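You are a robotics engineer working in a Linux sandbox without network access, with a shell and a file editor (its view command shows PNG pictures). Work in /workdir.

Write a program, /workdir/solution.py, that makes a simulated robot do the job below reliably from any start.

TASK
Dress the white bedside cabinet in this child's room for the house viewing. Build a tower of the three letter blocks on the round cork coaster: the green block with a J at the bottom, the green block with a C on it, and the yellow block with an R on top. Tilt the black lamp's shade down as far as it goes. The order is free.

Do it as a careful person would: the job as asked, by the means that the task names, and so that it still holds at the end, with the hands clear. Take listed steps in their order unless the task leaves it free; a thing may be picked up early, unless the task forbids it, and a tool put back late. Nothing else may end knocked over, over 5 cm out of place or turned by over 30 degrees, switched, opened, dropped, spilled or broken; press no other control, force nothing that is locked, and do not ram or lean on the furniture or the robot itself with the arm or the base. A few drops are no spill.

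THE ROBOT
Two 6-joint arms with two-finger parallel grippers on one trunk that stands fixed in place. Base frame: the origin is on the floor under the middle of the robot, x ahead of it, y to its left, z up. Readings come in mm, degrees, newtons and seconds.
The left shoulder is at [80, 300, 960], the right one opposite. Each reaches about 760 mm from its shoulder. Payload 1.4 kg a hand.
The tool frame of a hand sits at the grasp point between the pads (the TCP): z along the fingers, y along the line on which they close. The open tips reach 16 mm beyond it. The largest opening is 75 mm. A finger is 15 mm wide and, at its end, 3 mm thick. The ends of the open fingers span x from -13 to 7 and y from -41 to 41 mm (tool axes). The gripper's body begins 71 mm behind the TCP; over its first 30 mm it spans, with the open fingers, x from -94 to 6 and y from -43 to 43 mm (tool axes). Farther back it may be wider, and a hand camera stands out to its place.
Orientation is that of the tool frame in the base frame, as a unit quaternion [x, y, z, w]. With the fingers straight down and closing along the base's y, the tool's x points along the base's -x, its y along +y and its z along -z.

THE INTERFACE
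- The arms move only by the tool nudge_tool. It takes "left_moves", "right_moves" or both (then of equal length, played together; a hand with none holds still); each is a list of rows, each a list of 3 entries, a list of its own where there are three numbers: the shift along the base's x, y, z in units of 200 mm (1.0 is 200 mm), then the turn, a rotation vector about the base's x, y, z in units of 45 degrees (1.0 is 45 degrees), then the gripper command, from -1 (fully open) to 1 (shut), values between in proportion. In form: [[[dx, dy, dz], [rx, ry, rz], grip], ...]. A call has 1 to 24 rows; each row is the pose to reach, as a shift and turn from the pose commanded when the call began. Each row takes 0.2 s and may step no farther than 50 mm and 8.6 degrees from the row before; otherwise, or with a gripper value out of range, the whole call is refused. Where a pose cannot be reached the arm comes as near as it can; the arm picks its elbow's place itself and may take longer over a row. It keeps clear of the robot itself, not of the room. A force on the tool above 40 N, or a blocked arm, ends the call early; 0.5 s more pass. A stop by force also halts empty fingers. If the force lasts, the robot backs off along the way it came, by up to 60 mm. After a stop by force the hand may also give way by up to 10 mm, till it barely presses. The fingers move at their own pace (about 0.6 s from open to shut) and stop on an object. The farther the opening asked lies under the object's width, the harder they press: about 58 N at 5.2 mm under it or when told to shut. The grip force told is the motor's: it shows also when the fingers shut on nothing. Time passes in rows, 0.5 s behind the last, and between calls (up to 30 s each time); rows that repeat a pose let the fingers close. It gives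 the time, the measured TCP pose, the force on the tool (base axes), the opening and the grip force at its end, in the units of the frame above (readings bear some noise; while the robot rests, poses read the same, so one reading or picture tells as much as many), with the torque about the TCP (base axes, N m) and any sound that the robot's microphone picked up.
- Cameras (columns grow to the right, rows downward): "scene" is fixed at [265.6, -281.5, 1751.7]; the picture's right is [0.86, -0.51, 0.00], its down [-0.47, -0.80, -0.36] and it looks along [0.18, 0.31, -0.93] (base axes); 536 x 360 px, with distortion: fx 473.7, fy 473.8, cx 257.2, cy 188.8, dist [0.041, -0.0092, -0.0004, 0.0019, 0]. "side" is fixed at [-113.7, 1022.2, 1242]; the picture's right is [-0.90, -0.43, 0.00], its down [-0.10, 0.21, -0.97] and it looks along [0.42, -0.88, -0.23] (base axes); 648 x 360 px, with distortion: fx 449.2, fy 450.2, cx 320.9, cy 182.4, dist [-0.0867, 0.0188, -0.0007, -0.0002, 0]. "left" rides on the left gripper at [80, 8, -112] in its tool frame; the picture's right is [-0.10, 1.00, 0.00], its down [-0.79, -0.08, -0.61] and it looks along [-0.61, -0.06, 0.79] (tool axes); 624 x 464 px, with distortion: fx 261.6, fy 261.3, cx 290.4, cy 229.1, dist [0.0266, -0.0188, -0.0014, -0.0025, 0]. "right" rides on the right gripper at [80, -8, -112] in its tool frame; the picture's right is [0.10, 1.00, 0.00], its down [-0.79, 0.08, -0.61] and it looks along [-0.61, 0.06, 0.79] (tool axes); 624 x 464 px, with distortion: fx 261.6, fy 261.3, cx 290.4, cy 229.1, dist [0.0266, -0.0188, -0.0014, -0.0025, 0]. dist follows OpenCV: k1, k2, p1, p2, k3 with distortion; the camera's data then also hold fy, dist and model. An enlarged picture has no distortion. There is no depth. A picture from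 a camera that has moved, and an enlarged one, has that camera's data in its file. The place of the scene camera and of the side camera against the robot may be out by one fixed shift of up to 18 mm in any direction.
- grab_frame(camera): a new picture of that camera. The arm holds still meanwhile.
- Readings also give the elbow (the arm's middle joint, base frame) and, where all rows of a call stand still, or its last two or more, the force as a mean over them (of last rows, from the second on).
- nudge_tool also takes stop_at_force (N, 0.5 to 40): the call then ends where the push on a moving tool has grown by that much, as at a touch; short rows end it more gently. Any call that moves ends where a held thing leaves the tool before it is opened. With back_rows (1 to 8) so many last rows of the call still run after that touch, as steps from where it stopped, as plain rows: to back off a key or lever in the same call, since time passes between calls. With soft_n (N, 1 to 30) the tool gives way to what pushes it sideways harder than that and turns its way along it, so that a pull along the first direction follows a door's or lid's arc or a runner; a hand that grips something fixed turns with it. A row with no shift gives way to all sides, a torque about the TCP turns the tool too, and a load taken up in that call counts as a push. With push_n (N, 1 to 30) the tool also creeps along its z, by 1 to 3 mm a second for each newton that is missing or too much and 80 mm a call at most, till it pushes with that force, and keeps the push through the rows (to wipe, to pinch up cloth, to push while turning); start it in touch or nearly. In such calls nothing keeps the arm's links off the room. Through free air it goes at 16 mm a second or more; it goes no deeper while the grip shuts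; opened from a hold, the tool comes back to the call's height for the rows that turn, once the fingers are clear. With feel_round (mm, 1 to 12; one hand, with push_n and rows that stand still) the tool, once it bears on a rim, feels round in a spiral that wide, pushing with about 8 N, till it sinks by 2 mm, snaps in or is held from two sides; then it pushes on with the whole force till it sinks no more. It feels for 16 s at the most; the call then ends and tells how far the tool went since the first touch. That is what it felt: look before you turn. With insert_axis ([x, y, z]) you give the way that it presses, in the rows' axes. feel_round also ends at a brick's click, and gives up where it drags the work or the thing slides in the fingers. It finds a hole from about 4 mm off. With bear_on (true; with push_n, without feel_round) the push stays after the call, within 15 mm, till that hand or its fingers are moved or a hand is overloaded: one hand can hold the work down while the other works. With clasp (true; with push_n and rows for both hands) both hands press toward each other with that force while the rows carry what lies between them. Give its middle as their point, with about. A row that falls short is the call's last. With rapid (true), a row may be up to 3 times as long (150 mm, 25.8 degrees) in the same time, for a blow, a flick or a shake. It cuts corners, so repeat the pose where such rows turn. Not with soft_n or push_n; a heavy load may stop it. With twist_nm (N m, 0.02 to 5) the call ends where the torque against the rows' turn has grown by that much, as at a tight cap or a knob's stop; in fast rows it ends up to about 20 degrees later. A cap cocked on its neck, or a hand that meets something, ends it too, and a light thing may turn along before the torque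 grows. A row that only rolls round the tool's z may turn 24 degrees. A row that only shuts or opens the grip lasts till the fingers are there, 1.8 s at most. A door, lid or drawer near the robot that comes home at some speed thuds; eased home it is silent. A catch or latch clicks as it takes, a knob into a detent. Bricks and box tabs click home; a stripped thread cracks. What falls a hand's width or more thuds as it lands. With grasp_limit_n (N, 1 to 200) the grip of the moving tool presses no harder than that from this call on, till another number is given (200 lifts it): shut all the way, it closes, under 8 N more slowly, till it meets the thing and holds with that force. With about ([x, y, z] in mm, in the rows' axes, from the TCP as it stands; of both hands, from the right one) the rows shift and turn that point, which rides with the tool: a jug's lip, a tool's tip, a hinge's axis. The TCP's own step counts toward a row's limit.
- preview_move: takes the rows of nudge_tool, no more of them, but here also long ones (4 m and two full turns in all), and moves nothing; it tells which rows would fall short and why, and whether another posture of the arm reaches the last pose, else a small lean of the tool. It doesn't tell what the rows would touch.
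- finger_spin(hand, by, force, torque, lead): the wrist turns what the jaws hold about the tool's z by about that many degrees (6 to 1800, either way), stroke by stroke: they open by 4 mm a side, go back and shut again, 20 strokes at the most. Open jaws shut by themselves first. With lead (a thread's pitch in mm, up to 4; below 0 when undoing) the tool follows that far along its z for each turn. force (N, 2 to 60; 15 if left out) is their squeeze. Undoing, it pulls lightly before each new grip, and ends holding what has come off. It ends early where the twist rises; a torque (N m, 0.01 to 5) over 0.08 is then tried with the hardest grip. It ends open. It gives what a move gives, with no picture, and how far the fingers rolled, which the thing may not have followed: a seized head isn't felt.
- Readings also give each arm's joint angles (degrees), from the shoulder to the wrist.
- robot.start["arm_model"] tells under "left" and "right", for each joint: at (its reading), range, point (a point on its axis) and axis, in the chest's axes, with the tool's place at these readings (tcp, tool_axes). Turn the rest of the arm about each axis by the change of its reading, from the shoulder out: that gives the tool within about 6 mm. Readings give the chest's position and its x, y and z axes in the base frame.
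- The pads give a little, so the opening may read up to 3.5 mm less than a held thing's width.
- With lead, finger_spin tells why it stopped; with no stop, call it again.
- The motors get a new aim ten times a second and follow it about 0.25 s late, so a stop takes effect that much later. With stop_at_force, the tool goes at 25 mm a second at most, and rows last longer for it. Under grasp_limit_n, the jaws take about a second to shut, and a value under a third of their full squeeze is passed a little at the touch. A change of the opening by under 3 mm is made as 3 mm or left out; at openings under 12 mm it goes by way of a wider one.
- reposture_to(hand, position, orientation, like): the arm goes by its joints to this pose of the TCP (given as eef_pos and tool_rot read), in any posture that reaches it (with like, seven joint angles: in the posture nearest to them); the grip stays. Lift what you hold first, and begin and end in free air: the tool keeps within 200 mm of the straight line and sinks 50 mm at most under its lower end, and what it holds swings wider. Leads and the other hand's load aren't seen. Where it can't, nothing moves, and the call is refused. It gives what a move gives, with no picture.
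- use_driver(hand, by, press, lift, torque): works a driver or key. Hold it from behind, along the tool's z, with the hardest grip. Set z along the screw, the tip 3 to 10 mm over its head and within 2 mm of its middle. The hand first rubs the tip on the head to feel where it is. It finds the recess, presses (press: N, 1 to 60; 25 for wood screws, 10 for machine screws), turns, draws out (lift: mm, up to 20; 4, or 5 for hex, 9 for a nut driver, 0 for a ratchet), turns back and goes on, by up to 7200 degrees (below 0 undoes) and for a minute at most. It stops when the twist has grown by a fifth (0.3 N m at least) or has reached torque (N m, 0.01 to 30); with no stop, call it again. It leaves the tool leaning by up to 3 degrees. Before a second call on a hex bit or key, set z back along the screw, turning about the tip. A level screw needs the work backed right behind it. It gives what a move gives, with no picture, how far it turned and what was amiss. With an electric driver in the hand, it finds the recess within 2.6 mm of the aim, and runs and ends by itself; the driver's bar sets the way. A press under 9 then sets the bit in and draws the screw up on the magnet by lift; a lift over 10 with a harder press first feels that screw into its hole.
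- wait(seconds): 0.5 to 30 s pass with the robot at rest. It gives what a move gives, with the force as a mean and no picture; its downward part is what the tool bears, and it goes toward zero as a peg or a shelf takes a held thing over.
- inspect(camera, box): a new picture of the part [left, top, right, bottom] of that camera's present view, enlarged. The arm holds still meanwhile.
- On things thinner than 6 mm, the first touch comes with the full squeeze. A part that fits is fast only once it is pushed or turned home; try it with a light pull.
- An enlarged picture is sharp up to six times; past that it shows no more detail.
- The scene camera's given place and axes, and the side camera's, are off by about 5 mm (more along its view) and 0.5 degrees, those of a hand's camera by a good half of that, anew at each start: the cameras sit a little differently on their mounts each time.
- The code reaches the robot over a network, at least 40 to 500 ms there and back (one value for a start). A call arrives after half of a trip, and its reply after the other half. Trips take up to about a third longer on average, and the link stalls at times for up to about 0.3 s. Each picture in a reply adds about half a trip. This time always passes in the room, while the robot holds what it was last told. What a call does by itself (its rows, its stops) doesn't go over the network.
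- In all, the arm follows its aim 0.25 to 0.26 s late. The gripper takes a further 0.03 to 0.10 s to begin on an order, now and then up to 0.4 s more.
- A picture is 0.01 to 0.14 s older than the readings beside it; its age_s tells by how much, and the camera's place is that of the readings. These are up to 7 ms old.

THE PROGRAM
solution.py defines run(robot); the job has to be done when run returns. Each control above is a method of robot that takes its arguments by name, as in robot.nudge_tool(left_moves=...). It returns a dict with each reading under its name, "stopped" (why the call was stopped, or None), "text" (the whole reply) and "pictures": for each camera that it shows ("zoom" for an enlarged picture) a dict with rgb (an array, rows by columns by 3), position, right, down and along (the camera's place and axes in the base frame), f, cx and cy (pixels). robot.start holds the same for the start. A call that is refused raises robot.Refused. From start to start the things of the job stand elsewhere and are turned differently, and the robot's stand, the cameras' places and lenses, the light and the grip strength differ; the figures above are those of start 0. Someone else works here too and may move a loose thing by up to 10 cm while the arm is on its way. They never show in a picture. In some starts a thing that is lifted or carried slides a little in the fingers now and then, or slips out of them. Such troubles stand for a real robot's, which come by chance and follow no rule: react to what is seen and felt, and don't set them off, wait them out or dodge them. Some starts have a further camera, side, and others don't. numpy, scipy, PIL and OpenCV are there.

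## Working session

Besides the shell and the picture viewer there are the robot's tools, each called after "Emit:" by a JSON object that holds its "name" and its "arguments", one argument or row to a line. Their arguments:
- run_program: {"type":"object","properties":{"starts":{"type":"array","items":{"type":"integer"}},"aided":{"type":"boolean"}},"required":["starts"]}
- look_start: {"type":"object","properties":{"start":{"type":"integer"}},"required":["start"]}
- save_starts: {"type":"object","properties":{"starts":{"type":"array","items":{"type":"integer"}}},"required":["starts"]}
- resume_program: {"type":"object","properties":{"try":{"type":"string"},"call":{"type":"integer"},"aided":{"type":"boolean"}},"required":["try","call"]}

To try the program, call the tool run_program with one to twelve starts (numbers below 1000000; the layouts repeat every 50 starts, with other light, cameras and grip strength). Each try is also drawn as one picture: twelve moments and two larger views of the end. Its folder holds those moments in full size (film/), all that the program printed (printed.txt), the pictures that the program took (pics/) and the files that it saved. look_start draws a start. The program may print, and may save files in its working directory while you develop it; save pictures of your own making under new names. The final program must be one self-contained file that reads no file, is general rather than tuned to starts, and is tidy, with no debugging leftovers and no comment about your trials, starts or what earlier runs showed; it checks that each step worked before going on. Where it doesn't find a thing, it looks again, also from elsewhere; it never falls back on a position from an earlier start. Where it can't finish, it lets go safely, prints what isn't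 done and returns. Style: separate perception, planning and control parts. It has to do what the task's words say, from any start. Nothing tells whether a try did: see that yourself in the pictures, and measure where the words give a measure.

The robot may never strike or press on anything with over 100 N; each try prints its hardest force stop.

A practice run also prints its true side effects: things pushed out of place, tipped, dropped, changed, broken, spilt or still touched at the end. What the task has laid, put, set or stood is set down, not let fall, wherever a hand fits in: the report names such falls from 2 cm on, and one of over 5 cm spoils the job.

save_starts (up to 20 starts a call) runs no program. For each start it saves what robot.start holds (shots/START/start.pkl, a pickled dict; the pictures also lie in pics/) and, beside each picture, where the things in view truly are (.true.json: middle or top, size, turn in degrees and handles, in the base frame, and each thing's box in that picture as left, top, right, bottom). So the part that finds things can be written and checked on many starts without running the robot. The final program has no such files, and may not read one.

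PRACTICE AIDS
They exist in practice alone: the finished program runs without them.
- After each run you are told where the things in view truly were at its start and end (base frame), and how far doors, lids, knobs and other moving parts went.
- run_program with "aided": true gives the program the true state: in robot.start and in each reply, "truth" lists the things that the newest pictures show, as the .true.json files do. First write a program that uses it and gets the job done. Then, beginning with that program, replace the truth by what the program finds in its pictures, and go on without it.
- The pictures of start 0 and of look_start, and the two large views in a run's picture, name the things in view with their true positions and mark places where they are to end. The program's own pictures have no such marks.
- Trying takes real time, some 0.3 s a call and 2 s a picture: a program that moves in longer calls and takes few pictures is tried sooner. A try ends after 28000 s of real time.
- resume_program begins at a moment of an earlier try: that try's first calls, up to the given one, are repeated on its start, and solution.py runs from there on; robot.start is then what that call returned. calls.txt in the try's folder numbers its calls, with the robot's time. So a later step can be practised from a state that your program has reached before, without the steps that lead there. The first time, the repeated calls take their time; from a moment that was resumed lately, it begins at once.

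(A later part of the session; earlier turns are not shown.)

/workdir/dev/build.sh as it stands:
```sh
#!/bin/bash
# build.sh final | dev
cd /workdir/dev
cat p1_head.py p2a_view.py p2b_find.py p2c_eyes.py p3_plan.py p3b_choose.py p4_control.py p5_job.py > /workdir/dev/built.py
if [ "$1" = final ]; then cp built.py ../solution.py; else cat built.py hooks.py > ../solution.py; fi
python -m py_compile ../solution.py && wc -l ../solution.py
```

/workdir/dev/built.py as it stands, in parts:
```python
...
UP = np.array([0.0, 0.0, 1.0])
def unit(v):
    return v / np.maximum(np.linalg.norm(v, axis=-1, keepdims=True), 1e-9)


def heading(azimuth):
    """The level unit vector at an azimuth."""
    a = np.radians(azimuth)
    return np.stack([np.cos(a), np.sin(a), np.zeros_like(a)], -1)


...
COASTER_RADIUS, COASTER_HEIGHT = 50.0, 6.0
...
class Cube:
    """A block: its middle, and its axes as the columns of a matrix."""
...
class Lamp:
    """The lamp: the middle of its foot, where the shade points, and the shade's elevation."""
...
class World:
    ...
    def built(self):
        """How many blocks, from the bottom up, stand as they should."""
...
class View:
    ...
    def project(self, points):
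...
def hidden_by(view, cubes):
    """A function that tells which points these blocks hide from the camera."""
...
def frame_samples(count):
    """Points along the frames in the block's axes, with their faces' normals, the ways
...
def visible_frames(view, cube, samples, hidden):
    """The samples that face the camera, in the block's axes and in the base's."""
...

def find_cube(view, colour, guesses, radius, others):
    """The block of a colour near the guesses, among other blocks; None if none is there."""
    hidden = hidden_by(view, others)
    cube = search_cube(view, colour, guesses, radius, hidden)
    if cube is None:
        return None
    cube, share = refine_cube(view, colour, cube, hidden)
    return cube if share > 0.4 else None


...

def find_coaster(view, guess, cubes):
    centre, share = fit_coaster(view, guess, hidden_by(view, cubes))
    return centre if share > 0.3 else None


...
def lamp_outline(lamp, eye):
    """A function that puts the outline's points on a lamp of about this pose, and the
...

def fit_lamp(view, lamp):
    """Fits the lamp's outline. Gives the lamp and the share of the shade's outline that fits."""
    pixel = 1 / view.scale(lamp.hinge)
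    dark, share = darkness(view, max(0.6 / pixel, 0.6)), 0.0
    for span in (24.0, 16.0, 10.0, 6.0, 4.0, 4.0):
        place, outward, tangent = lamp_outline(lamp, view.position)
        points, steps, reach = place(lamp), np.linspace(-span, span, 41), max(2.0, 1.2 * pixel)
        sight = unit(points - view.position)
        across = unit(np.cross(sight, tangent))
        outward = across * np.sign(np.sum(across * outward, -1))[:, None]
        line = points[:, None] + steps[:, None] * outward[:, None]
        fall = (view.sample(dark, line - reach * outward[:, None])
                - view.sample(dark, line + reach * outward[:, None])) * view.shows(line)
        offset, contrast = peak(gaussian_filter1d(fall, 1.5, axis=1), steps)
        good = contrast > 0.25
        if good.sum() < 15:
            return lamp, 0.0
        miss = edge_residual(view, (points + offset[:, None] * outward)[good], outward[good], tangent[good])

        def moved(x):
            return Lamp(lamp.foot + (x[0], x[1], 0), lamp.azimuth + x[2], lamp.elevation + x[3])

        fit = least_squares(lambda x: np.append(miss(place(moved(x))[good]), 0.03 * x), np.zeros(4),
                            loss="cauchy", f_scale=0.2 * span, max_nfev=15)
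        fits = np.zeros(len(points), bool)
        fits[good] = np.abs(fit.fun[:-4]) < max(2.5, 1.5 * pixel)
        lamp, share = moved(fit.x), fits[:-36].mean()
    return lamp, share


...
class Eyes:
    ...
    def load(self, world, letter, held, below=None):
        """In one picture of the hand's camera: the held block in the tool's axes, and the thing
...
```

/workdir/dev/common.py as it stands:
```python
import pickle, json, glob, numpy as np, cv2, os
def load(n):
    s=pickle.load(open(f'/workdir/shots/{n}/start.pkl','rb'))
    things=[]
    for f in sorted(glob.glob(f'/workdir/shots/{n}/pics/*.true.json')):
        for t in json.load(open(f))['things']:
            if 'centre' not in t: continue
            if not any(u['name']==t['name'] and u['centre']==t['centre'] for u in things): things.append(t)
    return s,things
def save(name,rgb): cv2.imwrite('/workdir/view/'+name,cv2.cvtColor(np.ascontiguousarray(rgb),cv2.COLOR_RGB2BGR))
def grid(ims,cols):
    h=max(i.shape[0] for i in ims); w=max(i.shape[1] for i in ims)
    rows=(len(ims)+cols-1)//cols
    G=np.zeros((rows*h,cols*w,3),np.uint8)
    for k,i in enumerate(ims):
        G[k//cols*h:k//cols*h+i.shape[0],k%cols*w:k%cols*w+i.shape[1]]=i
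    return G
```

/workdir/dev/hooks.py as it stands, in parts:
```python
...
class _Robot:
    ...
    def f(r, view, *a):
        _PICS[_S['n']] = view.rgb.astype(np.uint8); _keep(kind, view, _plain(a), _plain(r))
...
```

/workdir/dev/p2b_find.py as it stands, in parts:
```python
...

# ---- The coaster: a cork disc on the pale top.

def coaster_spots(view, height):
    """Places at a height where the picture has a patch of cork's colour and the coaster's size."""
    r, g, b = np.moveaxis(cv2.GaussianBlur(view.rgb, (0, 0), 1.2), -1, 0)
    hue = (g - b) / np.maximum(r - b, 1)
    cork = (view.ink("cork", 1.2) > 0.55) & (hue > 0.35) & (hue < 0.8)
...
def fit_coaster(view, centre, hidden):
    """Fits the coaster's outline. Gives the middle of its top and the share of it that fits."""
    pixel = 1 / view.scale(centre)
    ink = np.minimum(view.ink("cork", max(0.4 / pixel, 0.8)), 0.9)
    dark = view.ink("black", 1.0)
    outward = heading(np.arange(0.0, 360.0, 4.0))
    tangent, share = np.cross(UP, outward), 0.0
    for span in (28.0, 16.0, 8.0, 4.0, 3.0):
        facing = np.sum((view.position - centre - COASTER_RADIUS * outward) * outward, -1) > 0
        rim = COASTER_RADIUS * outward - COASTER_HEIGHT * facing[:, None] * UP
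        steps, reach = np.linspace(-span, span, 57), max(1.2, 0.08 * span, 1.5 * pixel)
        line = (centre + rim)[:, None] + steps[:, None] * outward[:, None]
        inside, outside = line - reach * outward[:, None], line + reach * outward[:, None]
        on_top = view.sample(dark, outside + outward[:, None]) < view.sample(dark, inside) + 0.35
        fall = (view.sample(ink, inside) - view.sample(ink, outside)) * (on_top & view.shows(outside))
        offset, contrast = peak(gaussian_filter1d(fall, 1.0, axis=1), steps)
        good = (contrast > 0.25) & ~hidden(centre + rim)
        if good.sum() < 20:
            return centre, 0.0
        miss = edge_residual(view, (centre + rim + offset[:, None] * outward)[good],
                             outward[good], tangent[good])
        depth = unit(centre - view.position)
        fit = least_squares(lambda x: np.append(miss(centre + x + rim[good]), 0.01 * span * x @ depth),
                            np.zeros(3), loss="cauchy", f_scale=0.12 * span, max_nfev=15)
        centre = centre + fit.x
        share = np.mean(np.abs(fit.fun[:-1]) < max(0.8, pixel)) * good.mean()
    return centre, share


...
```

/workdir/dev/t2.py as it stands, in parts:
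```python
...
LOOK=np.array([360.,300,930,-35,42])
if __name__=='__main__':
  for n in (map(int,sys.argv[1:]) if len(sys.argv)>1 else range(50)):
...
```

```bash
cd /workdir; head -120 runs/009_start0/out.txt | cut -c1-220
```

```text
[  1     3s]     move [ 328.  -400.   924.6    0.1    0.3] err [ 2.6  1.3 -1.7  0.1 -0.2] F [ 3.8 -0.6  1.2]
[  1     3s] SURVEY
[  2     7s]     move [350. 320. 930. -35.  42.] err [-0.  -0.4 -0.2  0.2 -0.5] F [2.5 0.1 1.9]
[  4     7s]      coaster [534.7  51.5 717.6] q 0.94
[  5     7s]      cube green Cube([438.9 168.6 739.5] yaw -2.2 lean 0.0) q 0.88
[  5     7s]      letter J
[  6     7s]      cube green Cube([559.9 183.9 738.6] yaw 43.6 lean 0.2) q 1.00
[  6     7s]      letter C
[  7     7s]      cube green Cube([ 401.4 -140.6  812.9] yaw -42.0 lean 0.0) q 0.00
[  7     7s]      cube yellow Cube([ 405.7 -144.8  739. ] yaw -35.2 lean 0.4) q 1.00
[  8     7s]      lamp Lamp([ 562.  -192.9  721.8] az 99.7 el 8.2) F [2.5 0.1 1.9] (33.00)
[  8     7s]   search scene top 721.80 co [532.1  48.3 727.8] {J: Cube([439.  168.8 738.8] yaw -2.2 lean 0.0), C: Cube([559.9 183.8 738.8] yaw 43.6 lean 0.0), R: Cube([ 405.7 -144.8  738.8] yaw -35.2 lean 0.0)} Lamp([ 56
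[  9     7s]      cube green Cube([423.4 165.3 735.4] yaw -2.2 lean 2.3) q 1.00
[  9     7s]      letter J
[ 10     7s]      cube green Cube([439.  169.  738.6] yaw -2.2 lean 0.5) q 0.88
[ 10     7s]      letter J
[ 10     7s]    miss [-15.6  -3.5  -3.4] [-0.8  2.2  0.1]
[ 10     7s]     cal [ 0.1 -0.5 -0.5 -1.2  0.1  0.2] [ 1.5 -1.8 -4.3] pose [358.2 320.  932.2 -34.7  43. ]
[ 10     7s] TRANSFER Transfer(letter='J', grasp=array([439. , 168.8, 746.8,  -2.2,  25. ]), opening=60.0, yaw=np.float64(-35.0), place=None)
[ 11    14s]     open 60.00 60.00
[ 12    18s]     move [415.8 169.7 796.7  -2.2  25. ] err [-0.9  1.3  1.8 -0.4  0.5] F [-2.7  2.7  0.6]
[ 13    18s]      cube green Cube([443.7 163.2 737. ] yaw -2.2 lean 0.3) q 1.00
[ 13    18s]      letter J
[ 13    18s]    miss [ 4.6 -5.6 -1.8] [-0.2  0.2 -0. ]
[ 13    18s]     cal [ 0.2 -0.9  1.5 -2.8  0.2  0.4] [2.  0.4 1.8] pose [410.6 176.6 800.1  -2.6  25.5]
[ 14    20s]     move [413.5 169.8 801.6  -2.2  25. ] err [ 0.2 -0.2  0.6  0.1  0.2] F [-2.9  2.4  0.3]
[ 15    20s]      cube green Cube([439.2 168.9 739. ] yaw -2.2 lean 0.2) q 1.00
[ 15    20s]      letter J
[ 15    20s]    miss [0.2 0.1 0.2] [-0.1  0.1  0. ]
[ 15    20s]     cal [ 0.2 -0.8  1.5 -2.9  0.2  0.4] [1.8 0.6 1.8] pose [413.7 169.6 802.   -2.2  25.3]
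[ 16    23s]     move [427.2 169.3 772.2  -2.2  25. ] err [-3.1 -0.6 -0.7  0.3 -0.7] F [-3.9  0.8  1.2]
[ 17    25s]     move [427.2 169.3 772.2  -2.2  25. ] err [ 2.7 -1.4  0.9  0.1  0.2] F [-0.1 -0.7  0.8]
[ 18    26s]     move [427.2 169.3 772.2  -2.2  25. ] err [ 1.8 -0.6 -0.1 -0.1  0.1] F [-0.1 -0.2  0.6]
[ 19    26s]      cube green Cube([439.8 170.5 738.8] yaw -2.0 lean 0.2) q 1.00
[ 19    26s]      letter J
[ 19    26s]    miss [ 0.7  1.7 -0. ] [-0.1  0.1  0.3]
[ 19    26s]     cal [-0.2 -0.5  1.4 -3.1  0.3  0.3] [1.  0.9 3.5] pose [428.3 166.9 772.   -2.4  25.2]
[ 20    29s]     move [439.  168.8 746.8  -2.2  25. ] err [-4.6  1.7  0.  -0.  -0.3] F [-3.6  0.7  1.2]
[ 21    30s]     move [439.  168.8 746.8  -2.2  25. ] err [ 1.2 -0.4  0.4 -0.   0. ] F [-3.8  1.1  1.5]
[ 22    30s]      cube green Cube([439.1 168.9 739. ] yaw -2.1 lean 0.1) q 1.00
[ 22    30s]      letter J
[ 22    30s]    miss [0.  0.1 0.2] [-0.1  0.   0.1]
[ 22    30s]     cal [-0.2 -0.3  1.3 -3.2  0.3  0.3] [1.1 1.  4.1] pose [440.3 168.5 747.   -2.3  25. ]
[ 23    33s]     open 0.00 33.20
[ 24    35s]     move [440.5 168.3 771.9  -2.2  25. ] err [-2.8  1.2 -9.1  0.  -0.7] F [ 1.5  0.1 -3.5]
[ 25    36s]     move [440.5 168.3 771.9  -2.2  25. ] err [-0.4  1.  -0.6  0.1 -0.4] F [ 0.6 -0.5 -3.1]
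[ 26    36s]      cube green Cube([438.5 166.1 763.1] yaw -3.3 lean 0.6) q 0.89
[ 26    36s]    held ([ 4.7 -3.5  6.7], [0.7 0.1 0.9]) open 33.20 rel None F [ 0.6 -0.5 -3.1]
[ 26    36s] STACK
[ 27    40s]     move [535.2  50.4 778.  -33.9  25.1] err [ 5.6  0.7 11.3  0.4  1.4] F [-10.6   4.6   0.8]
[ 28    42s]     move [535.2  50.4 778.  -33.9  25.1] err [ 1.2 -1.2  0.5 -0.1  0.1] F [-6.2  4.1  0.5]
[ 29    42s]      cube green Cube([533.2  46.7 770.7] yaw -35.2 lean 0.6) q 0.88
[ 29    42s]      coaster [534.9  43.7 726.6] q 0.79
[ 29    42s]    held ([ 4.9 -3.5  6.6], [0.  0.1 0. ]) open 33.20 rel [-1.6  3.  44.1] F [-6.2  4.1  0.5]
[ 29    42s]    miss [ 2.8 -4.6 -1.2] [0. 0. 0.]
[ 29    42s]     cal [ 0.2 -0.2 -0.5 -1.3 -0.1  0.4] [-4.2  4.3 -1.2] pose [534.1  53.4 779.9 -34.   25.1]
[ 30    44s]     move [535.4  50.3 760.  -33.9  25.2] err [-1.4  1.1  1.4 -0.1 -0.2] F [-1.7  1.4  1.1]
[ 31    46s]     move [535.4  50.3 760.  -33.9  25.2] err [-1.3  0.9 -1.4 -0.2 -0.4] F [-2.4  1.9  1.5]
[ 32    47s]     move [535.4  50.3 760.  -33.9  25.2] err [ 0.4 -0.6 -1.1 -0.2  0.2] F [-4.4  3.3  1.8]
[ 33    49s]     move [535.4  50.3 760.  -33.9  25.2] err [ 0.5 -0.7 -0.9 -0.3  0.2] F [-3.7  2.4  0.4]
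[ 34    49s]      cube green Cube([532.6  47.2 750.7] yaw -35.2 lean 0.1) q 0.88
[ 34    49s]      coaster [532.6  48.4 727.6] q 0.80
[ 34    49s]    held ([ 4.8 -3.5  6.7], [-0.   0.1 -0. ]) open 33.20 rel [ 0.  -1.2 23.2] F [-3.7  2.4  0.4]
[ 34    49s]    miss [ 0.5  0.2 -0.2] [0. 0. 0.]
[ 34    49s]     cal [ 0.1 -0.2 -0.3 -1.5 -0.1  0.3] [-4.1  5.3 -0.5] pose [535.3  49.1 759.1 -34.1  25.4]
[ 35    51s]     move [535.3  50.3 751.6 -33.9  25.2] err [ 0.3 -0.8  3.1  0.2 -0. ] F [-4.   2.1  1.6]
[ 36    51s]      cube green Cube([532.7  46.9 746.3] yaw -34.8 lean 0.3) q 0.88
[ 36    51s]      coaster [532.7  48.4 727.5] q 0.77
[ 36    51s]    held ([ 4.8 -3.5  6.6], [-0.  -0.1 -0. ]) open 33.20 rel [ 0.1 -1.6 18.8] F [-4.   2.1  1.6]
[ 36    51s]    miss [ 0.6  0.2 -0.3] [0. 0. 0.]
[ 36    51s]     cal [-0.1 -0.3 -0.4 -1.4 -0.1  0.1] [-4.2  6.2 -0.8] pose [535.4  48.7 754.7 -33.8  25.3]
[ 37    54s]     move [535.3  50.3 751.4 -33.9  25.1] err [ 0.2 -0.5  3.4  0.2  0.3] F [-2.   0.7  2.5]
[ 38    54s]      cube green Cube([532.8  47.2 746.7] yaw -34.9 lean 0.4) q 0.88
[ 38    54s]      coaster [532.4  48.9 728. ] q 0.79
[ 38    54s]    held ([ 4.8 -3.5  6.7], [0.1 0.1 0.1]) open 33.20 rel [ 0.4 -1.8 18.7] F [-2.   0.7  2.5]
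[ 38    54s]    miss [0.4 0.7 0.2] [0. 0. 0.]
[ 38    54s]     cal [-0.3 -0.2 -0.3 -1.5  0.  -0. ] [-3.7  6.9 -0.3] pose [535.7  48.6 754.6 -33.7  25.4]
[ 39    56s]     move [535.3  50.4 751.5 -33.9  25.2] err [ 0.9 -1.2  3.   0.3  0.4] F [ 0.6 -0.1  3.3]
[ 40    56s]      cube green Cube([533.2  46.8 746.3] yaw -34.7 lean 0.3) q 0.88
[ 40    56s]      coaster [532.5  48.9 727.7] q 0.78
[ 40    56s]    held ([ 4.8 -3.5  6.7], [-0.1  0.1 -0.1]) open 33.20 rel [ 0.7 -2.1 18.6] F [ 0.6 -0.1  3.3]
[ 40    56s]    miss [ 0.4  0.7 -0.1] [0. 0. 0.]
[ 40    56s]     cal [-0.5 -0.3 -0.3 -1.5  0.2 -0.2] [-3.1  7.6 -0.3] pose [536.   48.2 754.5 -33.7  25.5]
[ 41    58s]     move [535.3  50.4 751.5 -33.9  25.3] err [ 1.5 -1.8  3.1  0.   0.5] F [-2.  -0.8  3.7]
[ 42    58s]      cube green Cube([534.   46.4 746.3] yaw -35.0 lean 0.6) q 0.88
[ 42    58s]      coaster [533.   48.8 727.5] q 0.79
[ 42    58s]    held ([ 4.8 -3.5  6.7], [ 0. -0.  0.]) open 33.20 rel [ 1.  -2.3 18.7] F [-2.  -0.8  3.7]
[ 42    58s]    miss [ 0.9  0.5 -0.3] [0. 0. 0.]
[ 42    58s]     cal [-0.7 -0.3 -0.3 -1.4  0.2 -0.4] [-3.   9.1 -0.6] pose [536.3  48.  754.6 -34.   25.7]
[ 43    61s]     move [535.3  50.3 751.5 -33.9  25.2] err [ 1.2 -2.3  3.  -0.3  0.5] F [-6.4  2.1  5.8]
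[ 44    61s]      cube green Cube([533.3  46.  746.3] yaw -35.2 lean 0.6) q 0.88
[ 44    61s]      coaster [531.9  48.5 727.6] q 0.79
[ 44    61s]    held ([ 4.8 -3.5  6.7], [-0.2  0.  -0.1]) open 33.20 rel [ 1.4 -2.5 18.7] F [-6.4  2.1  5.8]
[ 44    61s]    miss [-0.1  0.2 -0.2] [0. 0. 0.]
[ 44    61s]     cal [-0.7 -0.4 -0.3 -1.5  0.3 -0.4] [-2.6  8.9 -0.7] pose [536.7  47.8 754.6 -34.3  25.8]
[ 45    63s]     move [535.3  50.3 751.5 -33.9  25.2] err [ 1.8 -2.1  3.1 -0.3  0.7] F [ 2.7 -2.   5.6]
[ 46    63s]      cube green Cube([534.3  45.7 746.5] yaw -35.1 lean 0.8) q 0.88
[ 46    63s]      coaster [532.6  48.2 727.9] q 0.80
[ 46    63s]    held ([ 4.8 -3.5  6.7], [ 0.  0. -0.]) open 33.20 rel [ 1.6 -2.5 18.6] F [ 2.7 -2.   5.6]
[ 46    63s]    miss [ 0.6 -0.   0.1] [0. 0. 0.]
[ 46    63s]     cal [-0.5  0.1 -1.7 -0.6  0.5 -0.1] [-7.3  7.5 -3. ] pose [536.8  47.7 754.6 -34.1  26. ]
[ 47    66s]     move [535.3  50.3 751.5 -33.9  25.2] err [ 1.9 -1.7  3.  -0.2  0.9] F [-0.8 -1.   6.2]
[ 48    66s]      cube green Cube([534.2  46.  746.4] yaw -35.1 lean 0.9) q 0.88
[ 48    66s]      coaster [532.6  48.5 727.6] q 0.80
[ 48    66s]    held ([ 4.9 -3.5  6.6], [ 0.1 -0.1  0.1]) open 33.20 rel [ 1.6 -2.5 18.8] F [-0.8 -1.   6.2]
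[ 48    66s]    miss [ 0.5  0.3 -0.2] [0. 0. 0.]
[ 48    66s]     cal [-0.6  0.1 -1.6 -0.6  0.6 -0.1] [-7.2  7.8 -2.8] pose [536.9  47.7 754.7 -34.2  26. ]
[ 49    68s]     move [535.4  50.2 751.4 -33.9  25.2] err [ 1.8 -1.5  3.  -0.3  0.6] F [-2.7 -0.4  5.8]
[ 50    68s]      cube green Cube([534.3  46.3 746.5] yaw -35.1 lean 0.6) q 0.88
[ 50    68s]      coaster [532.4  48.7 727.7] q 0.80
[ 50    68s]    held ([ 4.8 -3.5  6.7], [0.  0.2 0. ]) open 33.20 rel [ 2.  -2.4 18.8] F [-2.7 -0.4  5.8]
[ 50    68s]    miss [ 0.3  0.4 -0.1] [0. 0. 0.]
[ 50    68s]     cal [-0.6  0.1 -1.5 -0.6  0.5 -0. ] [-6.9  7.  -1.9] pose [537.3  48.  754.7 -34.2  25.7]
[ 51    70s]     move [535.3  50.4 751.6 -33.9  25.4] err [ 2.5 -1.7  2.7  0.   0.5] F [ 2.  -2.2  8.2]
[ 52    70s]      cube green Cube([534.7  46.3 746.5] yaw -34.9 lean 0.9) q 0.88
[ 52    70s]      coaster [532.4  48.4 727.6] q 0.77
[ 52    70s]    held ([ 4.9 -3.5  6.6], [-0.  -0.2 -0. ]) open 33.20 rel [ 2.3 -2.1 18.9] F [ 2.  -2.2  8.2]
[ 52    70s]    miss [ 0.3  0.1 -0.2] [0. 0. 0.]
[ 52    70s]     cal [-0.7 -0.1 -1.  -0.7  0.7 -0.1] [-5.4  6.6 -1.4] pose [537.7  48.2 754.7 -33.9  25.7]
[ 53    73s]     move [535.4  50.3 751.4 -33.9  25.2] err [ 2.8 -1.4  3.1  0.1  0.6] F [ 0.6 -1.6  7.9]
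```

```bash
cd /workdir; grep -nE "TRANSFER|STACK|SURVEY|SET_ASIDE|LET_GO|tower|TILT|Looking|END" runs/009_start0/out.txt | cut -c1-200 | tail -32; awk '/TRANSFER.*letter=.C/{f=1} f' runs/009_start0/out.txt | grep -vE " cal |letter|  cube" | cut -c1-180
```

```text
886:[412   588s] SET_ASIDE
895:[420   604s] LET_GO
899:[423   610s] SURVEY
915:[432   614s] TRANSFER Transfer(letter='J', grasp=array([488.5, 159.3, 746.8,  -2.4,  25. ]), opening=60.0, yaw=np.float64(-40.0), place=None)
940:[446   641s] STACK
1029:Looking again: J does not come to rest on its seat.
1031:[479   684s] SET_ASIDE
1040:[487   700s] LET_GO
1044:[490   707s] SURVEY
1060:[499   711s] TRANSFER Transfer(letter='J', grasp=array([498. , 157.5, 746.8,  -2.8,  25. ]), opening=60.0, yaw=np.float64(-40.0), place=None)
1085:[513   738s] STACK
1178:Looking again: J does not come to rest on its seat.
1180:[550   787s] SET_ASIDE
1185:[554   797s] LET_GO
1189:[557   803s] SURVEY
1205:[566   807s] TRANSFER Transfer(letter='J', grasp=array([503.7, 154.5, 746.8,  -2.2,  35. ]), opening=60.0, yaw=np.float64(-40.0), place=None)
1232:[582   837s] STACK
1301:[606   868s] LET_GO
1308:[611   877s]   tower True ([ 3.1 -2.6  0. ]) (-39.51)
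1309:[611   877s] TRANSFER Transfer(letter='C', grasp=array([559.9, 183.7, 746.8, -46.4,  30. ]), opening=60.0, yaw=np.float64(-39.5092603719791), place=None)
1351:[636   913s] STACK
1372:[644   925s] LET_GO
1379:[648   932s]   tower True ([ 3.7 -3.5  0. ], [-0.  -0.5  0. ]) (-39.30, -39.05)
1380:[648   932s] TRANSFER Transfer(letter='R', grasp=array([ 405.7, -144.9,  746.8,  -35.3,   35. ]), opening=60.0, yaw=np.float64(-39.04847556714038), place=None)
1406:[666   961s] STACK
1429:[676   977s] LET_GO
1437:[680   984s]   tower True ([ 4.2 -4.1  0. ], [ 0.3 -0.6  0. ], [0.5 0.8 0. ]) (-39.44, -38.89, -38.36)
1438:[680   984s] TILT_SHADE
1456:[705  1026s] SURVEY
1478:[719  1032s]   tower True ([-1.1  2.5  0. ], [ 0.  -0.3  0. ], [0.7 0.5 0. ]) (-39.33, -38.84, -38.96)
1479:The tower stands and the shade is down.
1480:[719  1032s] END pics 273 cpu 47.36
[612   879s]     open 60.00 60.00
[613   882s]     move [540.9 203.7 794.4 -46.4  30. ] err [-0.3 -3.1  3.9 -0.1  0.5] F [-1. -1. -3.]
[614   884s]     move [540.9 203.7 794.4 -46.4  30. ] err [-0.2 -1.5  3.8 -0.   0.4] F [-0.1 -0.8  0.2]
[615   884s]    miss [-3.9  5.5  2.7] [ 0.   0.1 -0. ]
[616   886s]     move [541.9 202.6 792.  -46.4  30. ] err [ 2.3  0.1  0.4 -0.3 -0. ] F [ 2.7 -0.2 -0.2]
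[617   887s]     move [541.9 202.6 792.  -46.4  30. ] err [-2.4  1.  -4.3 -0.1 -0.2] F [ 4.  -0.3 -1.5]
[618   889s]     move [541.9 202.6 792.  -46.4  30. ] err [-1.9  0.6 -3.1 -0.1 -0.2] F [ 0.  -0.6 -2.3]
[619   890s]     move [541.9 202.6 792.  -46.4  30. ] err [ 0.6  0.3 -0.6 -0.1 -0.2] F [-1.4 -0.3 -2.7]
[620   890s]    miss [-0.4 -0.2  0.1] [-0.2  0.2 -0.2]
[621   893s]     move [550.2 193.9 771.1 -46.4  30. ] err [ 3.2  2.9 11.5  0.3  0.6] F [-4.7  0.8  1.5]
[622   894s]     move [550.2 193.9 771.1 -46.4  30. ] err [ 3.9 -2.6  3.2  0.1  0.7] F [-2.3  0.3  1.5]
[623   896s]     move [550.2 193.9 771.1 -46.4  30. ] err [ 0.6 -0.6  0.5  0.1  0.2] F [-3.3  0.5  1.6]
[624   896s]    miss [-0.8 -1.1 -0.1] [-0.2  0.4 -0.6]
[625   899s]     move [559.9 183.7 746.8 -46.4  30. ] err [-4.7  4.4 -3.1 -0.1 -0.8] F [-4.2  1.   1.5]
[626   900s]     move [559.9 183.7 746.8 -46.4  30. ] err [ 3.3 -0.6  0.8 -0.1  0.3] F [2.2 1.3 1.4]
[627   902s]     move [559.9 183.7 746.8 -46.4  30. ] err [-1.5 -0.3 -3.9  0.2 -0.2] F [-1.8  0.9  0.1]
[628   903s]     move [559.9 183.7 746.8 -46.4  30. ] err [-1.9 -0.5 -3.1  0.1 -0.4] F [-2.5  0.2 -0.5]
[629   903s]    miss [ 0.5 -1.   0.7] [ 0.   0.3 -0.3]
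[630   906s]     move [559.9 183.7 746.8 -46.4  30. ] err [-2.   0.6 -3.   0.1 -0.2] F [ 2.3 -0.2 -0.9]
[631   907s]     move [559.9 183.7 746.8 -46.4  30. ] err [ 0.3  0.2 -0.3  0.1 -0. ] F [ 3.4 -0.9 -2.3]
[632   907s]    miss [-0.2 -0.1  0.3] [ 0.   0.1 -0.2]
[633   910s]     open 0.00 33.00
[634   911s]     move [560.6 183.9 771.4 -46.5  29.9] err [-2.7  0.7 -5.4 -0.  -0.2] F [-0.3 -0.3 -3.6]
[635   913s]     move [560.6 183.9 771.4 -46.5  29.9] err [ 1.4 -0.4  1.8  0.  -0.1] F [ 0.5 -0.3 -2.3]
[636   913s]    held ([ 4.1 -3.6  5.8], [ 0.  -0.1  0.5]) open 33.00 rel None F [ 0.5 -0.3 -2.3]
[636   913s] STACK
[637   915s]     move [562.1 183.1 793.  -46.5  29.9] err [-0.8  0.6 -0.5  0.1 -0.1] F [ 0.3  0.1 -2.7]
[638   918s]     move [562.   44.5 810.9 -39.2  29.9] err [ 4.8 -0.9 15.  -0.6  1.3] F [-5.8  3.5 -0.2]
[639   919s]     move [562.   44.5 810.9 -39.2  29.9] err [1.5 0.6 2.6 0.3 0.2] F [-2.5  2.4  1.5]
[640   919s]    held ([ 4.2 -3.6  5.7], [0.2 0.  0.1]) open 33.00 rel [ 3.8  1.  60.1] F [-2.5  2.4  1.5]
[640   919s]    miss [-2.3 -0.9  1.3] [-0.3  0.1 -0. ]
[641   922s]     move [562.1  44.5 792.9 -39.2  29.9] err [ 0.1  0.1 -0.2  0.2 -0.1] F [-0.2  1.1  0.8]
[642   922s]    held ([ 4.2 -3.6  5.8], [-0.2  0.  -0.1]) open 33.00 rel [ 1.1  0.1 40.7] F [-0.2  1.1  0.8]
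[642   922s]    miss [-0.5 -0.2  0.1] [-0.   0.2 -0.3]
[643   925s]     move [562.1  44.5 784.4 -39.2  29.9] err [-0.1 -0.4  1.8  0.1  0.1] F [0.3 0.1 1.8]
[644   925s]    held ([ 4.2 -3.6  5.7], [-0.1  0.1 -0. ]) open 33.00 rel [ 0.5 -0.6 34.6] F [0.3 0.1 1.8]
[644   925s]    miss [-0.2  0.1 -0.3] [-0.1  0.1 -0.2]
[644   925s] LET_GO
[645   927s]     open 60.00 60.00
[646   930s]     move [540.8  60.9 834.1 -39.2  30. ] err [ -1.2  -2.7 -13.7  -0.1  -0.9] F [ 4.9 -3.5 -0.8]
[647   932s]     move [540.8  60.9 834.1 -39.2  30. ] err [-3.  -0.  -2.5  0.2 -0.4] F [ 4.2 -3.7 -1.8]
[648   932s]      coaster [556.8  48.7 726.3] q 0.79
[648   932s]   tower True ([ 3.7 -3.5  0. ], [-0.  -0.5  0. ]) (-39.30, -39.05)
[649   934s]     open 60.00 60.00
[650   936s]     move [463.7  35.9 828.3 -48.2  45.6] err [ 2.9  5.2  2.6  0.5 -0.2] F [ 4.  -1.7 -0.9]
[651   938s]     move [463.7  35.9 828.3 -48.2  45.6] err [-0.3 -1.   3.1 -0.3  0.5] F [ 1.1 -1.   0. ]
[652   941s]     move [ 380.  -126.6  791.9  -35.3   35. ] err [ 0.6  0.2  5.6 -0.3  0.8] F [-2.   6.3  0.7]
[653   943s]     move [ 380.  -126.6  791.9  -35.3   35. ] err [ 0.5 -0.7  0.6  0.1 -0. ] F [-2.2  4.4 -0.1]
[654   943s]    miss [-1.5 -0.9  2.2] [-0.2  0.   0.2]
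[655   945s]     move [ 392.6 -135.6  769.7  -35.3   35. ] err [-1.6 -3.6  0.3 -0.1 -0. ] F [ 1.1 -1.4 -0.1]
[656   947s]     move [ 392.6 -135.6  769.7  -35.3   35. ] err [-0.8 -0.8 -2.   0.  -0.2] F [ 0.1 -1.2  0.7]
[657   948s]     move [ 392.6 -135.6  769.7  -35.3   35. ] err [-1.   0.9 -3.3  0.1 -0.4] F [ 2.4 -3.4  0.7]
[658   950s]     move [ 392.6 -135.6  769.7  -35.3   35. ] err [-1.   1.2 -4.   0.  -0.3] F [ 1.5 -1.8 -0.8]
[659   950s]    miss [2.8 1.2 1. ] [-0.1  0.2  0.2]
[660   953s]     move [ 405.7 -144.9  746.8  -35.3   35. ] err [-0.3  1.1  9.4  0.3  0.7] F [-3.4  4.8  1.4]
[661   954s]     move [ 405.7 -144.9  746.8  -35.3   35. ] err [ 0.6 -0.2 -0.1  0.1  0.2] F [-4.7  4.8  1.2]
[662   954s]    miss [ 0.  -0.2 -0.5] [-0.2  0.2  0.1]
[663   957s]     open 0.00 33.00
[664   959s]     move [ 406.9 -146.3  772.2  -35.5   35.3] err [ -3.9   5.8 -18.7  -0.   -1.9] F [-1.1 -0.7 -2.8]
[665   961s]     move [ 406.9 -146.3  772.2  -35.5   35.3] err [ 0.7 -0.3  2.5 -0.   0.1] F [ 1.8 -1.3 -1.3]
[666   961s]    held ([ 6.  -3.8  6.1], [1.1 0.1 0.8]) open 33.00 rel None F [ 1.8 -1.3 -1.3]
[666   961s] STACK
[667   964s]     move [447.9  -3.8 838.3 -44.1  60.9] err [ 1.9 -3.4  2.5 -0.  -0.3] F [ 2.  -2.5 -1.9]
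[668   967s]     move [563.3  43.  846.4 -38.   35.4] err [-0.1 -1.4 12.3 -0.2  1.9] F [-5.2  2.2  0.7]
[669   969s]     move [563.3  43.  846.4 -38.   35.4] err [ 0.9 -0.4  0.4 -0.1  0.3] F [-0.2 -0.5  0.8]
[670   969s]    held ([ 6.2 -3.8  6. ], [-0.   0.1 -0.1]) open 33.00 rel [-0.2 -3.4 60.9] F [-0.2 -0.5  0.8]
[670   969s]    miss [ 0.8  2.7 -1.5] [ 0.2  0.2 -0.3]
[671   971s]     move [563.5  42.8 828.4 -38.   35.5] err [ 0.3 -0.3  1.2  0.1 -0. ] F [-5.5  0.8  1.1]
[672   973s]     move [563.5  42.8 828.4 -38.   35.5] err [0.8 0.4 0.9 0.2 0. ] F [-2.9  0.5  1.5]
[673   974s]     move [563.5  42.8 828.4 -38.   35.5] err [ 0.1  0.8 -0.1  0.2 -0.1] F [ 0.8 -0.1  1.2]
[674   974s]    held ([ 6.1 -3.9  6.1], [ 0.2 -0.2  0.3]) open 33.00 rel [ 0.4  0.3 41.2] F [ 0.8 -0.1  1.2]
[674   974s]    miss [-0.1 -0.2 -0. ] [0.1 0.2 0.1]
[675   977s]     move [563.4  43.  819.9 -38.   35.4] err [ 0.7  0.6  1.1 -0.4 -0.1] F [-0.5  0.1  1.2]
[676   977s]    held ([ 6.  -3.8  6.1], [-0.2 -0.1 -0.3]) open 33.00 rel [ 0.7  0.5 34. ] F [-0.5  0.1  1.2]
[676   977s]    miss [-0.1 -0.1 -0.3] [-0.1  0.  -0.1]
[676   977s] LET_GO
[677   980s]     open 60.00 60.00
[678   983s]     move [539.3  63.4 865.8 -38.1  35.2] err [  1.6  -0.8 -11.7   0.3  -0.4] F [ 5.7 -3.6 -0.8]
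[679   984s]     move [539.3  63.4 865.8 -38.1  35.2] err [-2.6  0.6 -1.   0.1 -0.3] F [ 4.7 -2.5 -1.6]
[680   984s]      coaster [555.   46.6 725.9] q 0.60
[680   984s]   tower True ([ 4.2 -4.1  0. ], [ 0.3 -0.6  0. ], [0.5 0.8 0. ]) (-39.44, -38.89, -38.36)
[680   984s] TILT_SHADE
[681   987s]     open 0.00 0.00
[682   991s]     move [ 507.3   26.  1057.3  -62.1   56.2] err [ 0.  -0.8 -4.   0.1 -0.5] F [ 0.7 -0.4 -1.5]
[683   995s]     move [ 512.1  -20.3 1184.3  -80.3   88.2] err [-2.7  2.2 10.2  0.2  0.5] F [-8.8  2.4 -4.2]
[684   996s]     move [ 512.1  -20.3 1184.3  -80.3   88.2] err [ 1.  -0.4  4.  -0.3  0.5] F [-3.1  1.   0. ]
[685   999s]     move [ 541.2  -70.3 1146.8  -80.4   84. ] err [1.2 2.9 2.2 0.3 0.4] F [ 2.9 -0.2  1.4]
[686   999s]      lamp Lamp([ 562.2 -193.   721.8] az 99.5 el 7.8) F [ 2.9 -0.2  1.4] (33.00)
[688  1004s]      lamp Lamp([ 562.  -193.   721.8] az 97.2 el -20.9) F [ 5.  -2.8  3.6] (10.90)
[690  1008s]      lamp Lamp([ 562.2 -192.8  721.8] az 98.1 el -39.0) F [0.1 0.2 2.7] (-9.40)
[692  1011s]      lamp Lamp([ 562.3 -194.2  721.8] az 98.8 el -51.0) F [0.4 1.2 3.6] (-22.80)
[694  1013s]      lamp Lamp([ 562.1 -194.4  721.8] az 98.7 el -54.5) F [-2.2  1.7  3.1] (-26.50)
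[696  1015s]      lamp Lamp([ 562.2 -194.   721.8] az 98.7 el -56.8) F [0.2 0.6 2.3] (-28.90)
[698  1016s]      lamp Lamp([ 562.5 -194.1  721.8] az 98.7 el -57.8) F [-2.4  3.6  4.4] (-30.00)
[700  1018s]      lamp Lamp([ 562.6 -194.4  721.8] az 98.7 el -57.7) F [-3.8  3.7  6.4] (-30.00)
[702  1020s]      lamp Lamp([ 563.  -194.2  721.8] az 98.5 el -57.7) F [-5.1  6.3  6.2] (-30.00)
[703  1022s]     move [539.    3.1 996.6 -80.4  86.4] err [ -2.8  -9.7 -28.2  -0.   -1.8] F [ 5.8 -1.9 -0.7]
[704  1024s]     move [539.    3.1 996.6 -80.4  86.4] err [ -5.    0.9 -12.8  -0.2  -1.4] F [ 5.5 -1.7 -1.5]
[705  1026s]     move [539.    3.1 996.6 -80.4  86.4] err [-1.8  0.6 -4.   0.1 -0.3] F [ 0.4  0.  -0.9]
[705  1026s] SURVEY
[707  1032s]     move [350. 320. 930. -35.  42.] err [ 1.5  1.3  3.1 -0.2  0.5] F [ 2.7 -0.4  1.3]
[709  1032s]      coaster [556.4  52.  716.2] q 0.58
[713  1032s]      lamp Lamp([ 562.9 -194.3  721.8] az 98.5 el -57.7) F [ 2.7 -0.4  1.3] (-30.00)
[713  1032s]   search scene top 721.80 co [553.1  48.3 727.8] {R: Cube([559.3  41.8 812.8] yaw -38.6 lean 0.0)} Lamp([ 562.9 -194.3  721.8] az 98.5 el -57.7)
[715  1032s]    miss [-2.4  2.1 -8.8] [ 0.6  1.1 -0.6]
[718  1032s]   search left top 721.80 co [553.1  48.3 727.8] {R: Cube([559.3  41.8 812.8] yaw -38.6 lean 0.0), C: Cube([558.6  41.4 778.8] yaw -39.0 lean 0.0), J: Cube([558.3  42. 
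[719  1032s]      coaster [559.   40.  724.4] q 0.86
[719  1032s]   tower True ([-1.1  2.5  0. ], [ 0.  -0.3  0. ], [0.7 0.5 0. ]) (-39.33, -38.84, -38.96)
The tower stands and the shade is down.
[719  1032s] END pics 273 cpu 47.36
```

```bash
cd /workdir/dev; cat > show.py <<'EOF'
# show.py RUN call call ... : overlays of the fits on the pictures
from common import *
import sys
exec(open('/workdir/dev/built.py').read())
def un(x):
    if isinstance(x,tuple) and x[0]=='Cube': return Cube(x[1],x[2])
    if isinstance(x,tuple) and x[0]=='Lamp': return Lamp(*x[1:])
    if isinstance(x,list): return [un(y) for y in x]
    return x
def fits(run):
    F,P=pickle.load(open(glob.glob(f'/workdir/runs/{run}*/fits.pkl')[0],'rb')); out=[]
    for kind,n,d,args,r in F:
        v=object.__new__(View); v.__dict__.update(d); v.rgb=P[n].astype(np.float32); out.append((kind,n,v,un(args),un(r)))
    return out
def dots(im,v,p,col):
    for u in v.project(p): cv2.circle(im,(int(u[0]*16),int(u[1]*16)),16,col,-1,cv2.LINE_AA,4)
def overlay(F,n):
    im=None
    for kind,m,v,args,r in F:
        if m!=n: continue
        if im is None: im=v.rgb.astype(np.uint8).copy()
        if kind=='find_cube':
            c=r if r is not None else args[1][0]
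            _,(p,_,o,_)=visible_frames(v,c,frame_samples(5),hidden_by(v,args[3])); dots(im,v,p,(255,0,0) if r is not None else (0,0,255))
        if kind=='find_coaster':
            c=r if r is not None else args[0]
            for z in (0,6): dots(im,v,c+50*heading(np.arange(0,360,6.))-z*UP,(255,0,0) if r is not None else (0,0,255))
        if kind=='fit_lamp': dots(im,v,lamp_outline(r[0],v.position)[0](r[0]),(255,0,0))
    cv2.putText(im,str(n),(5,22),0,.7,(255,255,0),2); return im
if __name__=='__main__':
    F=fits(sys.argv[1]); save('z.png',grid([overlay(F,int(n)) for n in sys.argv[2:]],3))
EOF
python show.py 009 22 29 36 644 680 719
```

```text
(no output)
```

View /workdir/view/z.png

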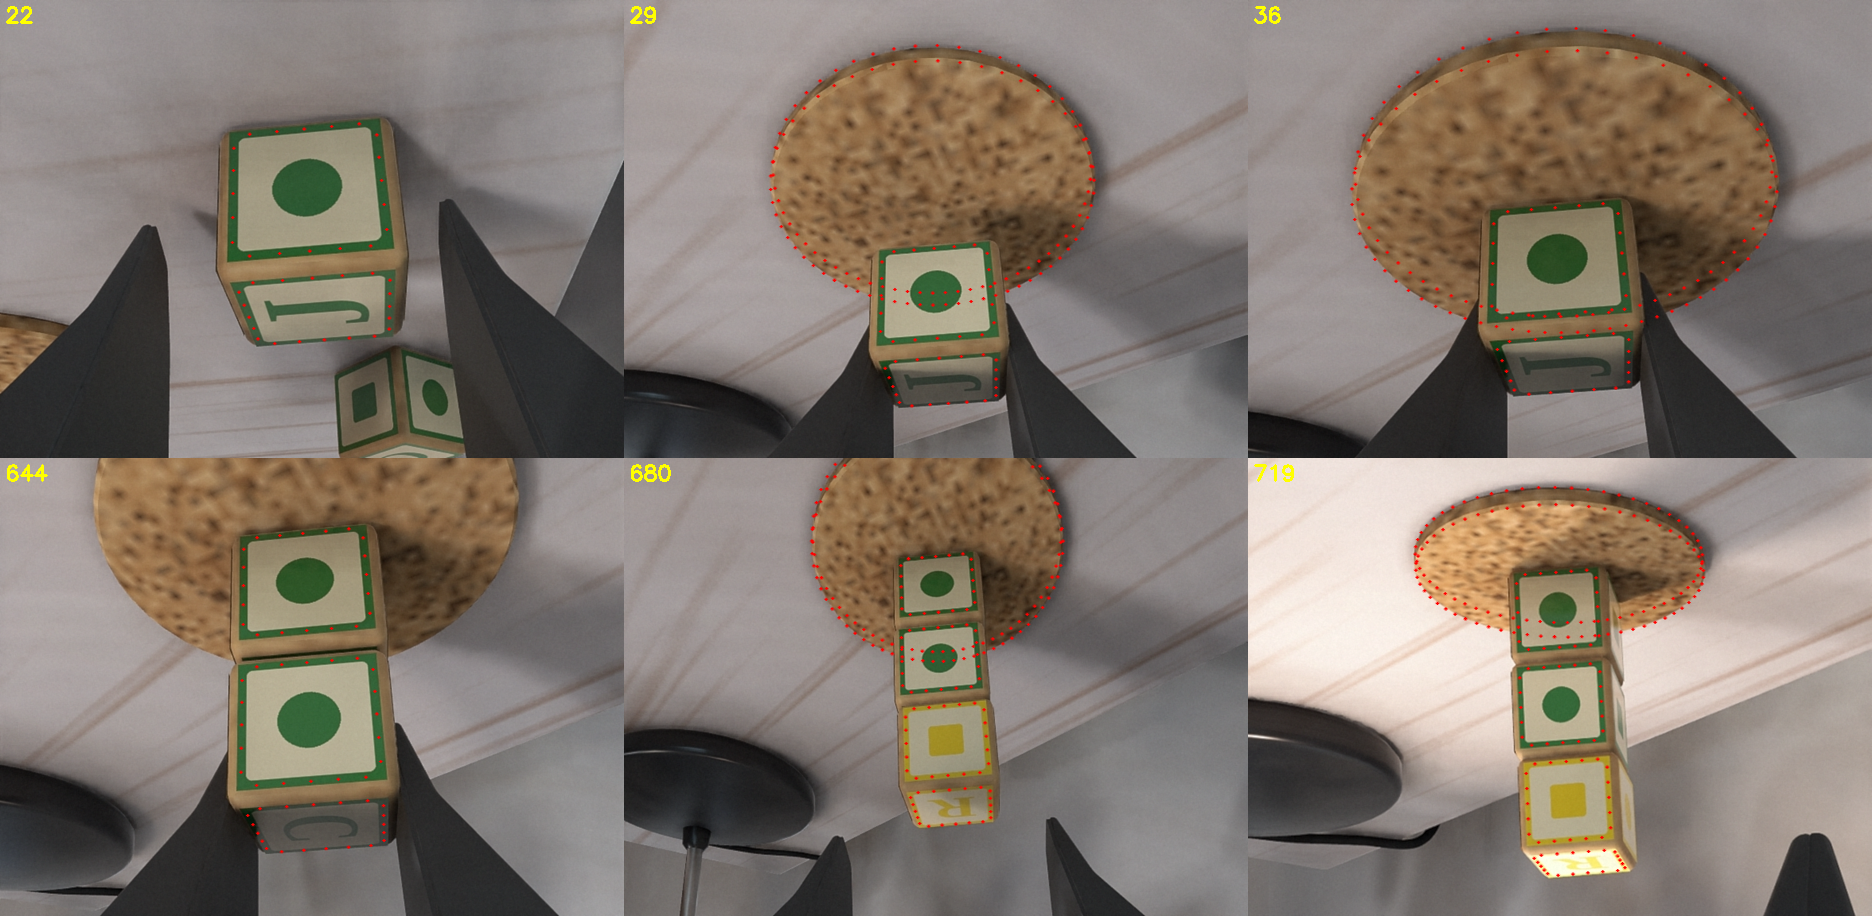

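```bash
cd /workdir/dev; python - <<'EOF'
s=open('p2b_find.py').read()
s=s.replace('''        facing = np.sum((view.position - centre - COASTER_RADIUS * outward) * outward, -1) > 0
        rim = COASTER_RADIUS * outward - COASTER_HEIGHT * facing[:, None] * UP
''','''        across = unit(np.cross(tangent, view.position - centre - COASTER_RADIUS * outward))
        rim = ((COASTER_RADIUS - RIM_ROUNDING) * outward + RIM_ROUNDING * across
               - np.where(across[:, 2:] > 0, RIM_ROUNDING, COASTER_HEIGHT - RIM_ROUNDING) * UP)
''')
s=s.replace('''# ---- The coaster: a cork disc on the pale top.

''','''# ---- The coaster: a cork disc on the pale top.

RIM_ROUNDING = 2.0


''')
open('p2b_find.py','w').write(s)
EOF
./build.sh dev; cat > t11.py <<'EOF'
from show import *
import show
np.set_printoptions(precision=1,suppress=True)
F=fits('009')
for b,R in ((0.5,50),(1.5,50),(2.5,50),(1.5,49.6),(2.5,49.6)):
    show.RIM_ROUNDING=b; show.COASTER_RADIUS=R; o=[]
    for n in (4,36,38,46,611,648,680,709,719):
        G=[f for f in F if f[1]==n]; kind,_,v,args,r=[f for f in G if f[0]=='find_coaster'][0]
        c,q=fit_coaster(v,args[0],hidden_by(v,args[1])); J=[f[4] for f in G if f[0]=='find_cube']
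        o.append(f'{(J[0].centre-c) if J else c} {q:.2f}')
    print(b,R,*o)
EOF
python t11.py
```

```text
1660 ../solution.py
0.5 50 [534.1  50.7 720.2] 0.94 [ 0.4 -1.9 18.4] 0.77 [ 0.7 -2.1 18.3] 0.79 [ 2.  -2.8 18.3] 0.80 [ 3.6 -3.2 18.5] 0.80 [ 4.1 -3.9 18.7] 0.80 [ 4.5 -4.3 18.5] 0.59 [555.5  50.8 719.7] 0.58 [ 0.7  0.4 20. ] 0.86
1.5 50 [532.9  49.3 724.6] 0.94 [ 1.1 -2.4 17.7] 0.79 [ 1.4 -2.6 17.5] 0.79 [ 2.6 -3.3 17.6] 0.80 [ 4.6 -4.2 17.5] 0.83 [ 4.8 -4.5 17.5] 0.82 [ 4.9 -4.7 17.5] 0.61 [554.   48.9 725.4] 0.57 [ 3.8 -3.3 17.6] 0.86
2.5 50 [531.8  47.9 729.1] 0.94 [ 1.7 -2.8 17. ] 0.79 [ 2.  -3.1 16.9] 0.79 [ 3.3 -3.9 16.8] 0.80 [ 5.5 -5.1 16.6] 0.83 [ 5.5 -5.1 16.5] 0.82 [ 5.3 -5.1 16.5] 0.61 [552.2  46.6 732.4] 0.58 [ 6.8 -6.7 15.4] 0.86
1.5 49.6 [530.8  46.7 732.9] 0.94 [ 1.8 -3.  17. ] 0.79 [ 2.1 -3.2 16.8] 0.79 [ 3.3 -3.9 16.9] 0.80 [ 5.5 -5.  16.6] 0.83 [ 5.7 -5.3 16.2] 0.82 [ 5.8 -5.5 16. ] 0.61 [551.7  46.3 733.6] 0.57 [ 6.2 -6.  15.8] 0.86
2.5 49.6 [529.7  45.3 737.3] 0.94 [ 2.4 -3.4 16.2] 0.79 [ 2.7 -3.7 16.1] 0.79 [ 4.  -4.5 16.1] 0.80 [ 6.4 -5.9 15.7] 0.83 [ 6.3 -5.9 15.2] 0.82 [ 6.2 -5.9 15. ] 0.61 [549.9  44.  740.6] 0.58 [ 9.2 -9.5 13.5] 0.86
```

```bash
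cd /workdir; ls runs/009_start0 | head; head -c 1500 runs/009_start0/calls.txt; du -sh runs/009_start0
```

```text
calls.txt
film
film.png
fits.pkl
out.txt
pics
printed.txt
solution.py
1 2.8 s nudge_tool
2 7.4 s nudge_tool
3 7.8 s grab_frame
4 8.3 s inspect
5 8.8 s inspect
6 9.4 s inspect
7 9.9 s inspect
8 11.2 s inspect
9 11.8 s inspect
10 12.4 s inspect
11 14.5 s nudge_tool
12 18.2 s nudge_tool
13 18.5 s inspect
14 20.2 s nudge_tool
15 20.5 s inspect
16 23.2 s nudge_tool
17 24.6 s nudge_tool
18 26.1 s nudge_tool
19 26.4 s inspect
20 29.0 s nudge_tool
21 30.5 s nudge_tool
22 30.9 s inspect
23 32.9 s nudge_tool
24 34.7 s nudge_tool
25 36.3 s nudge_tool
26 36.7 s inspect
27 40.0 s nudge_tool
28 41.5 s nudge_tool
29 41.9 s inspect
30 44.4 s nudge_tool
31 45.9 s nudge_tool
32 47.4 s nudge_tool
33 49.0 s nudge_tool
34 49.3 s inspect
35 51.4 s nudge_tool
36 51.8 s inspect
37 53.8 s nudge_tool
38 54.1 s inspect
39 56.1 s nudge_tool
40 56.4 s inspect
41 58.5 s nudge_tool
42 58.9 s inspect
43 60.9 s nudge_tool
44 61.3 s inspect
45 63.2 s nudge_tool
46 63.6 s inspect
47 65.6 s nudge_tool
48 66.0 s inspect
49 67.9 s nudge_tool
50 68.4 s inspect
51 70.5 s nudge_tool
52 70.8 s inspect
53 72.9 s nudge_tool
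54 73.2 s inspect
55 75.3 s nudge_tool
56 75.7 s inspect
57 77.7 s nudge_tool
58 78.1 s inspect
59 80.0 s nudge_tool
60 83.2 s nudge_tool
61 84.9 s nudge_tool
62 86.8 s nudge_tool
63 88.2 s nudge_tool
64 90.9 s nudge_tool
65 92.8 s nudge_tool
66 94.6 s nudge_tool
67 96.4 s nudge_tool
68 98.0 s nudge_tool
69 101.0 s nudge_tool
70 102.6 s nudge_tool
71 106.5 s nudge_tool
72 106.8 s grab_frame
73 107.3 s inspect
74 107.9 s inspect
75 108.5 s inspect
76 109.1 s inspect
77289M	runs/009_start0
```

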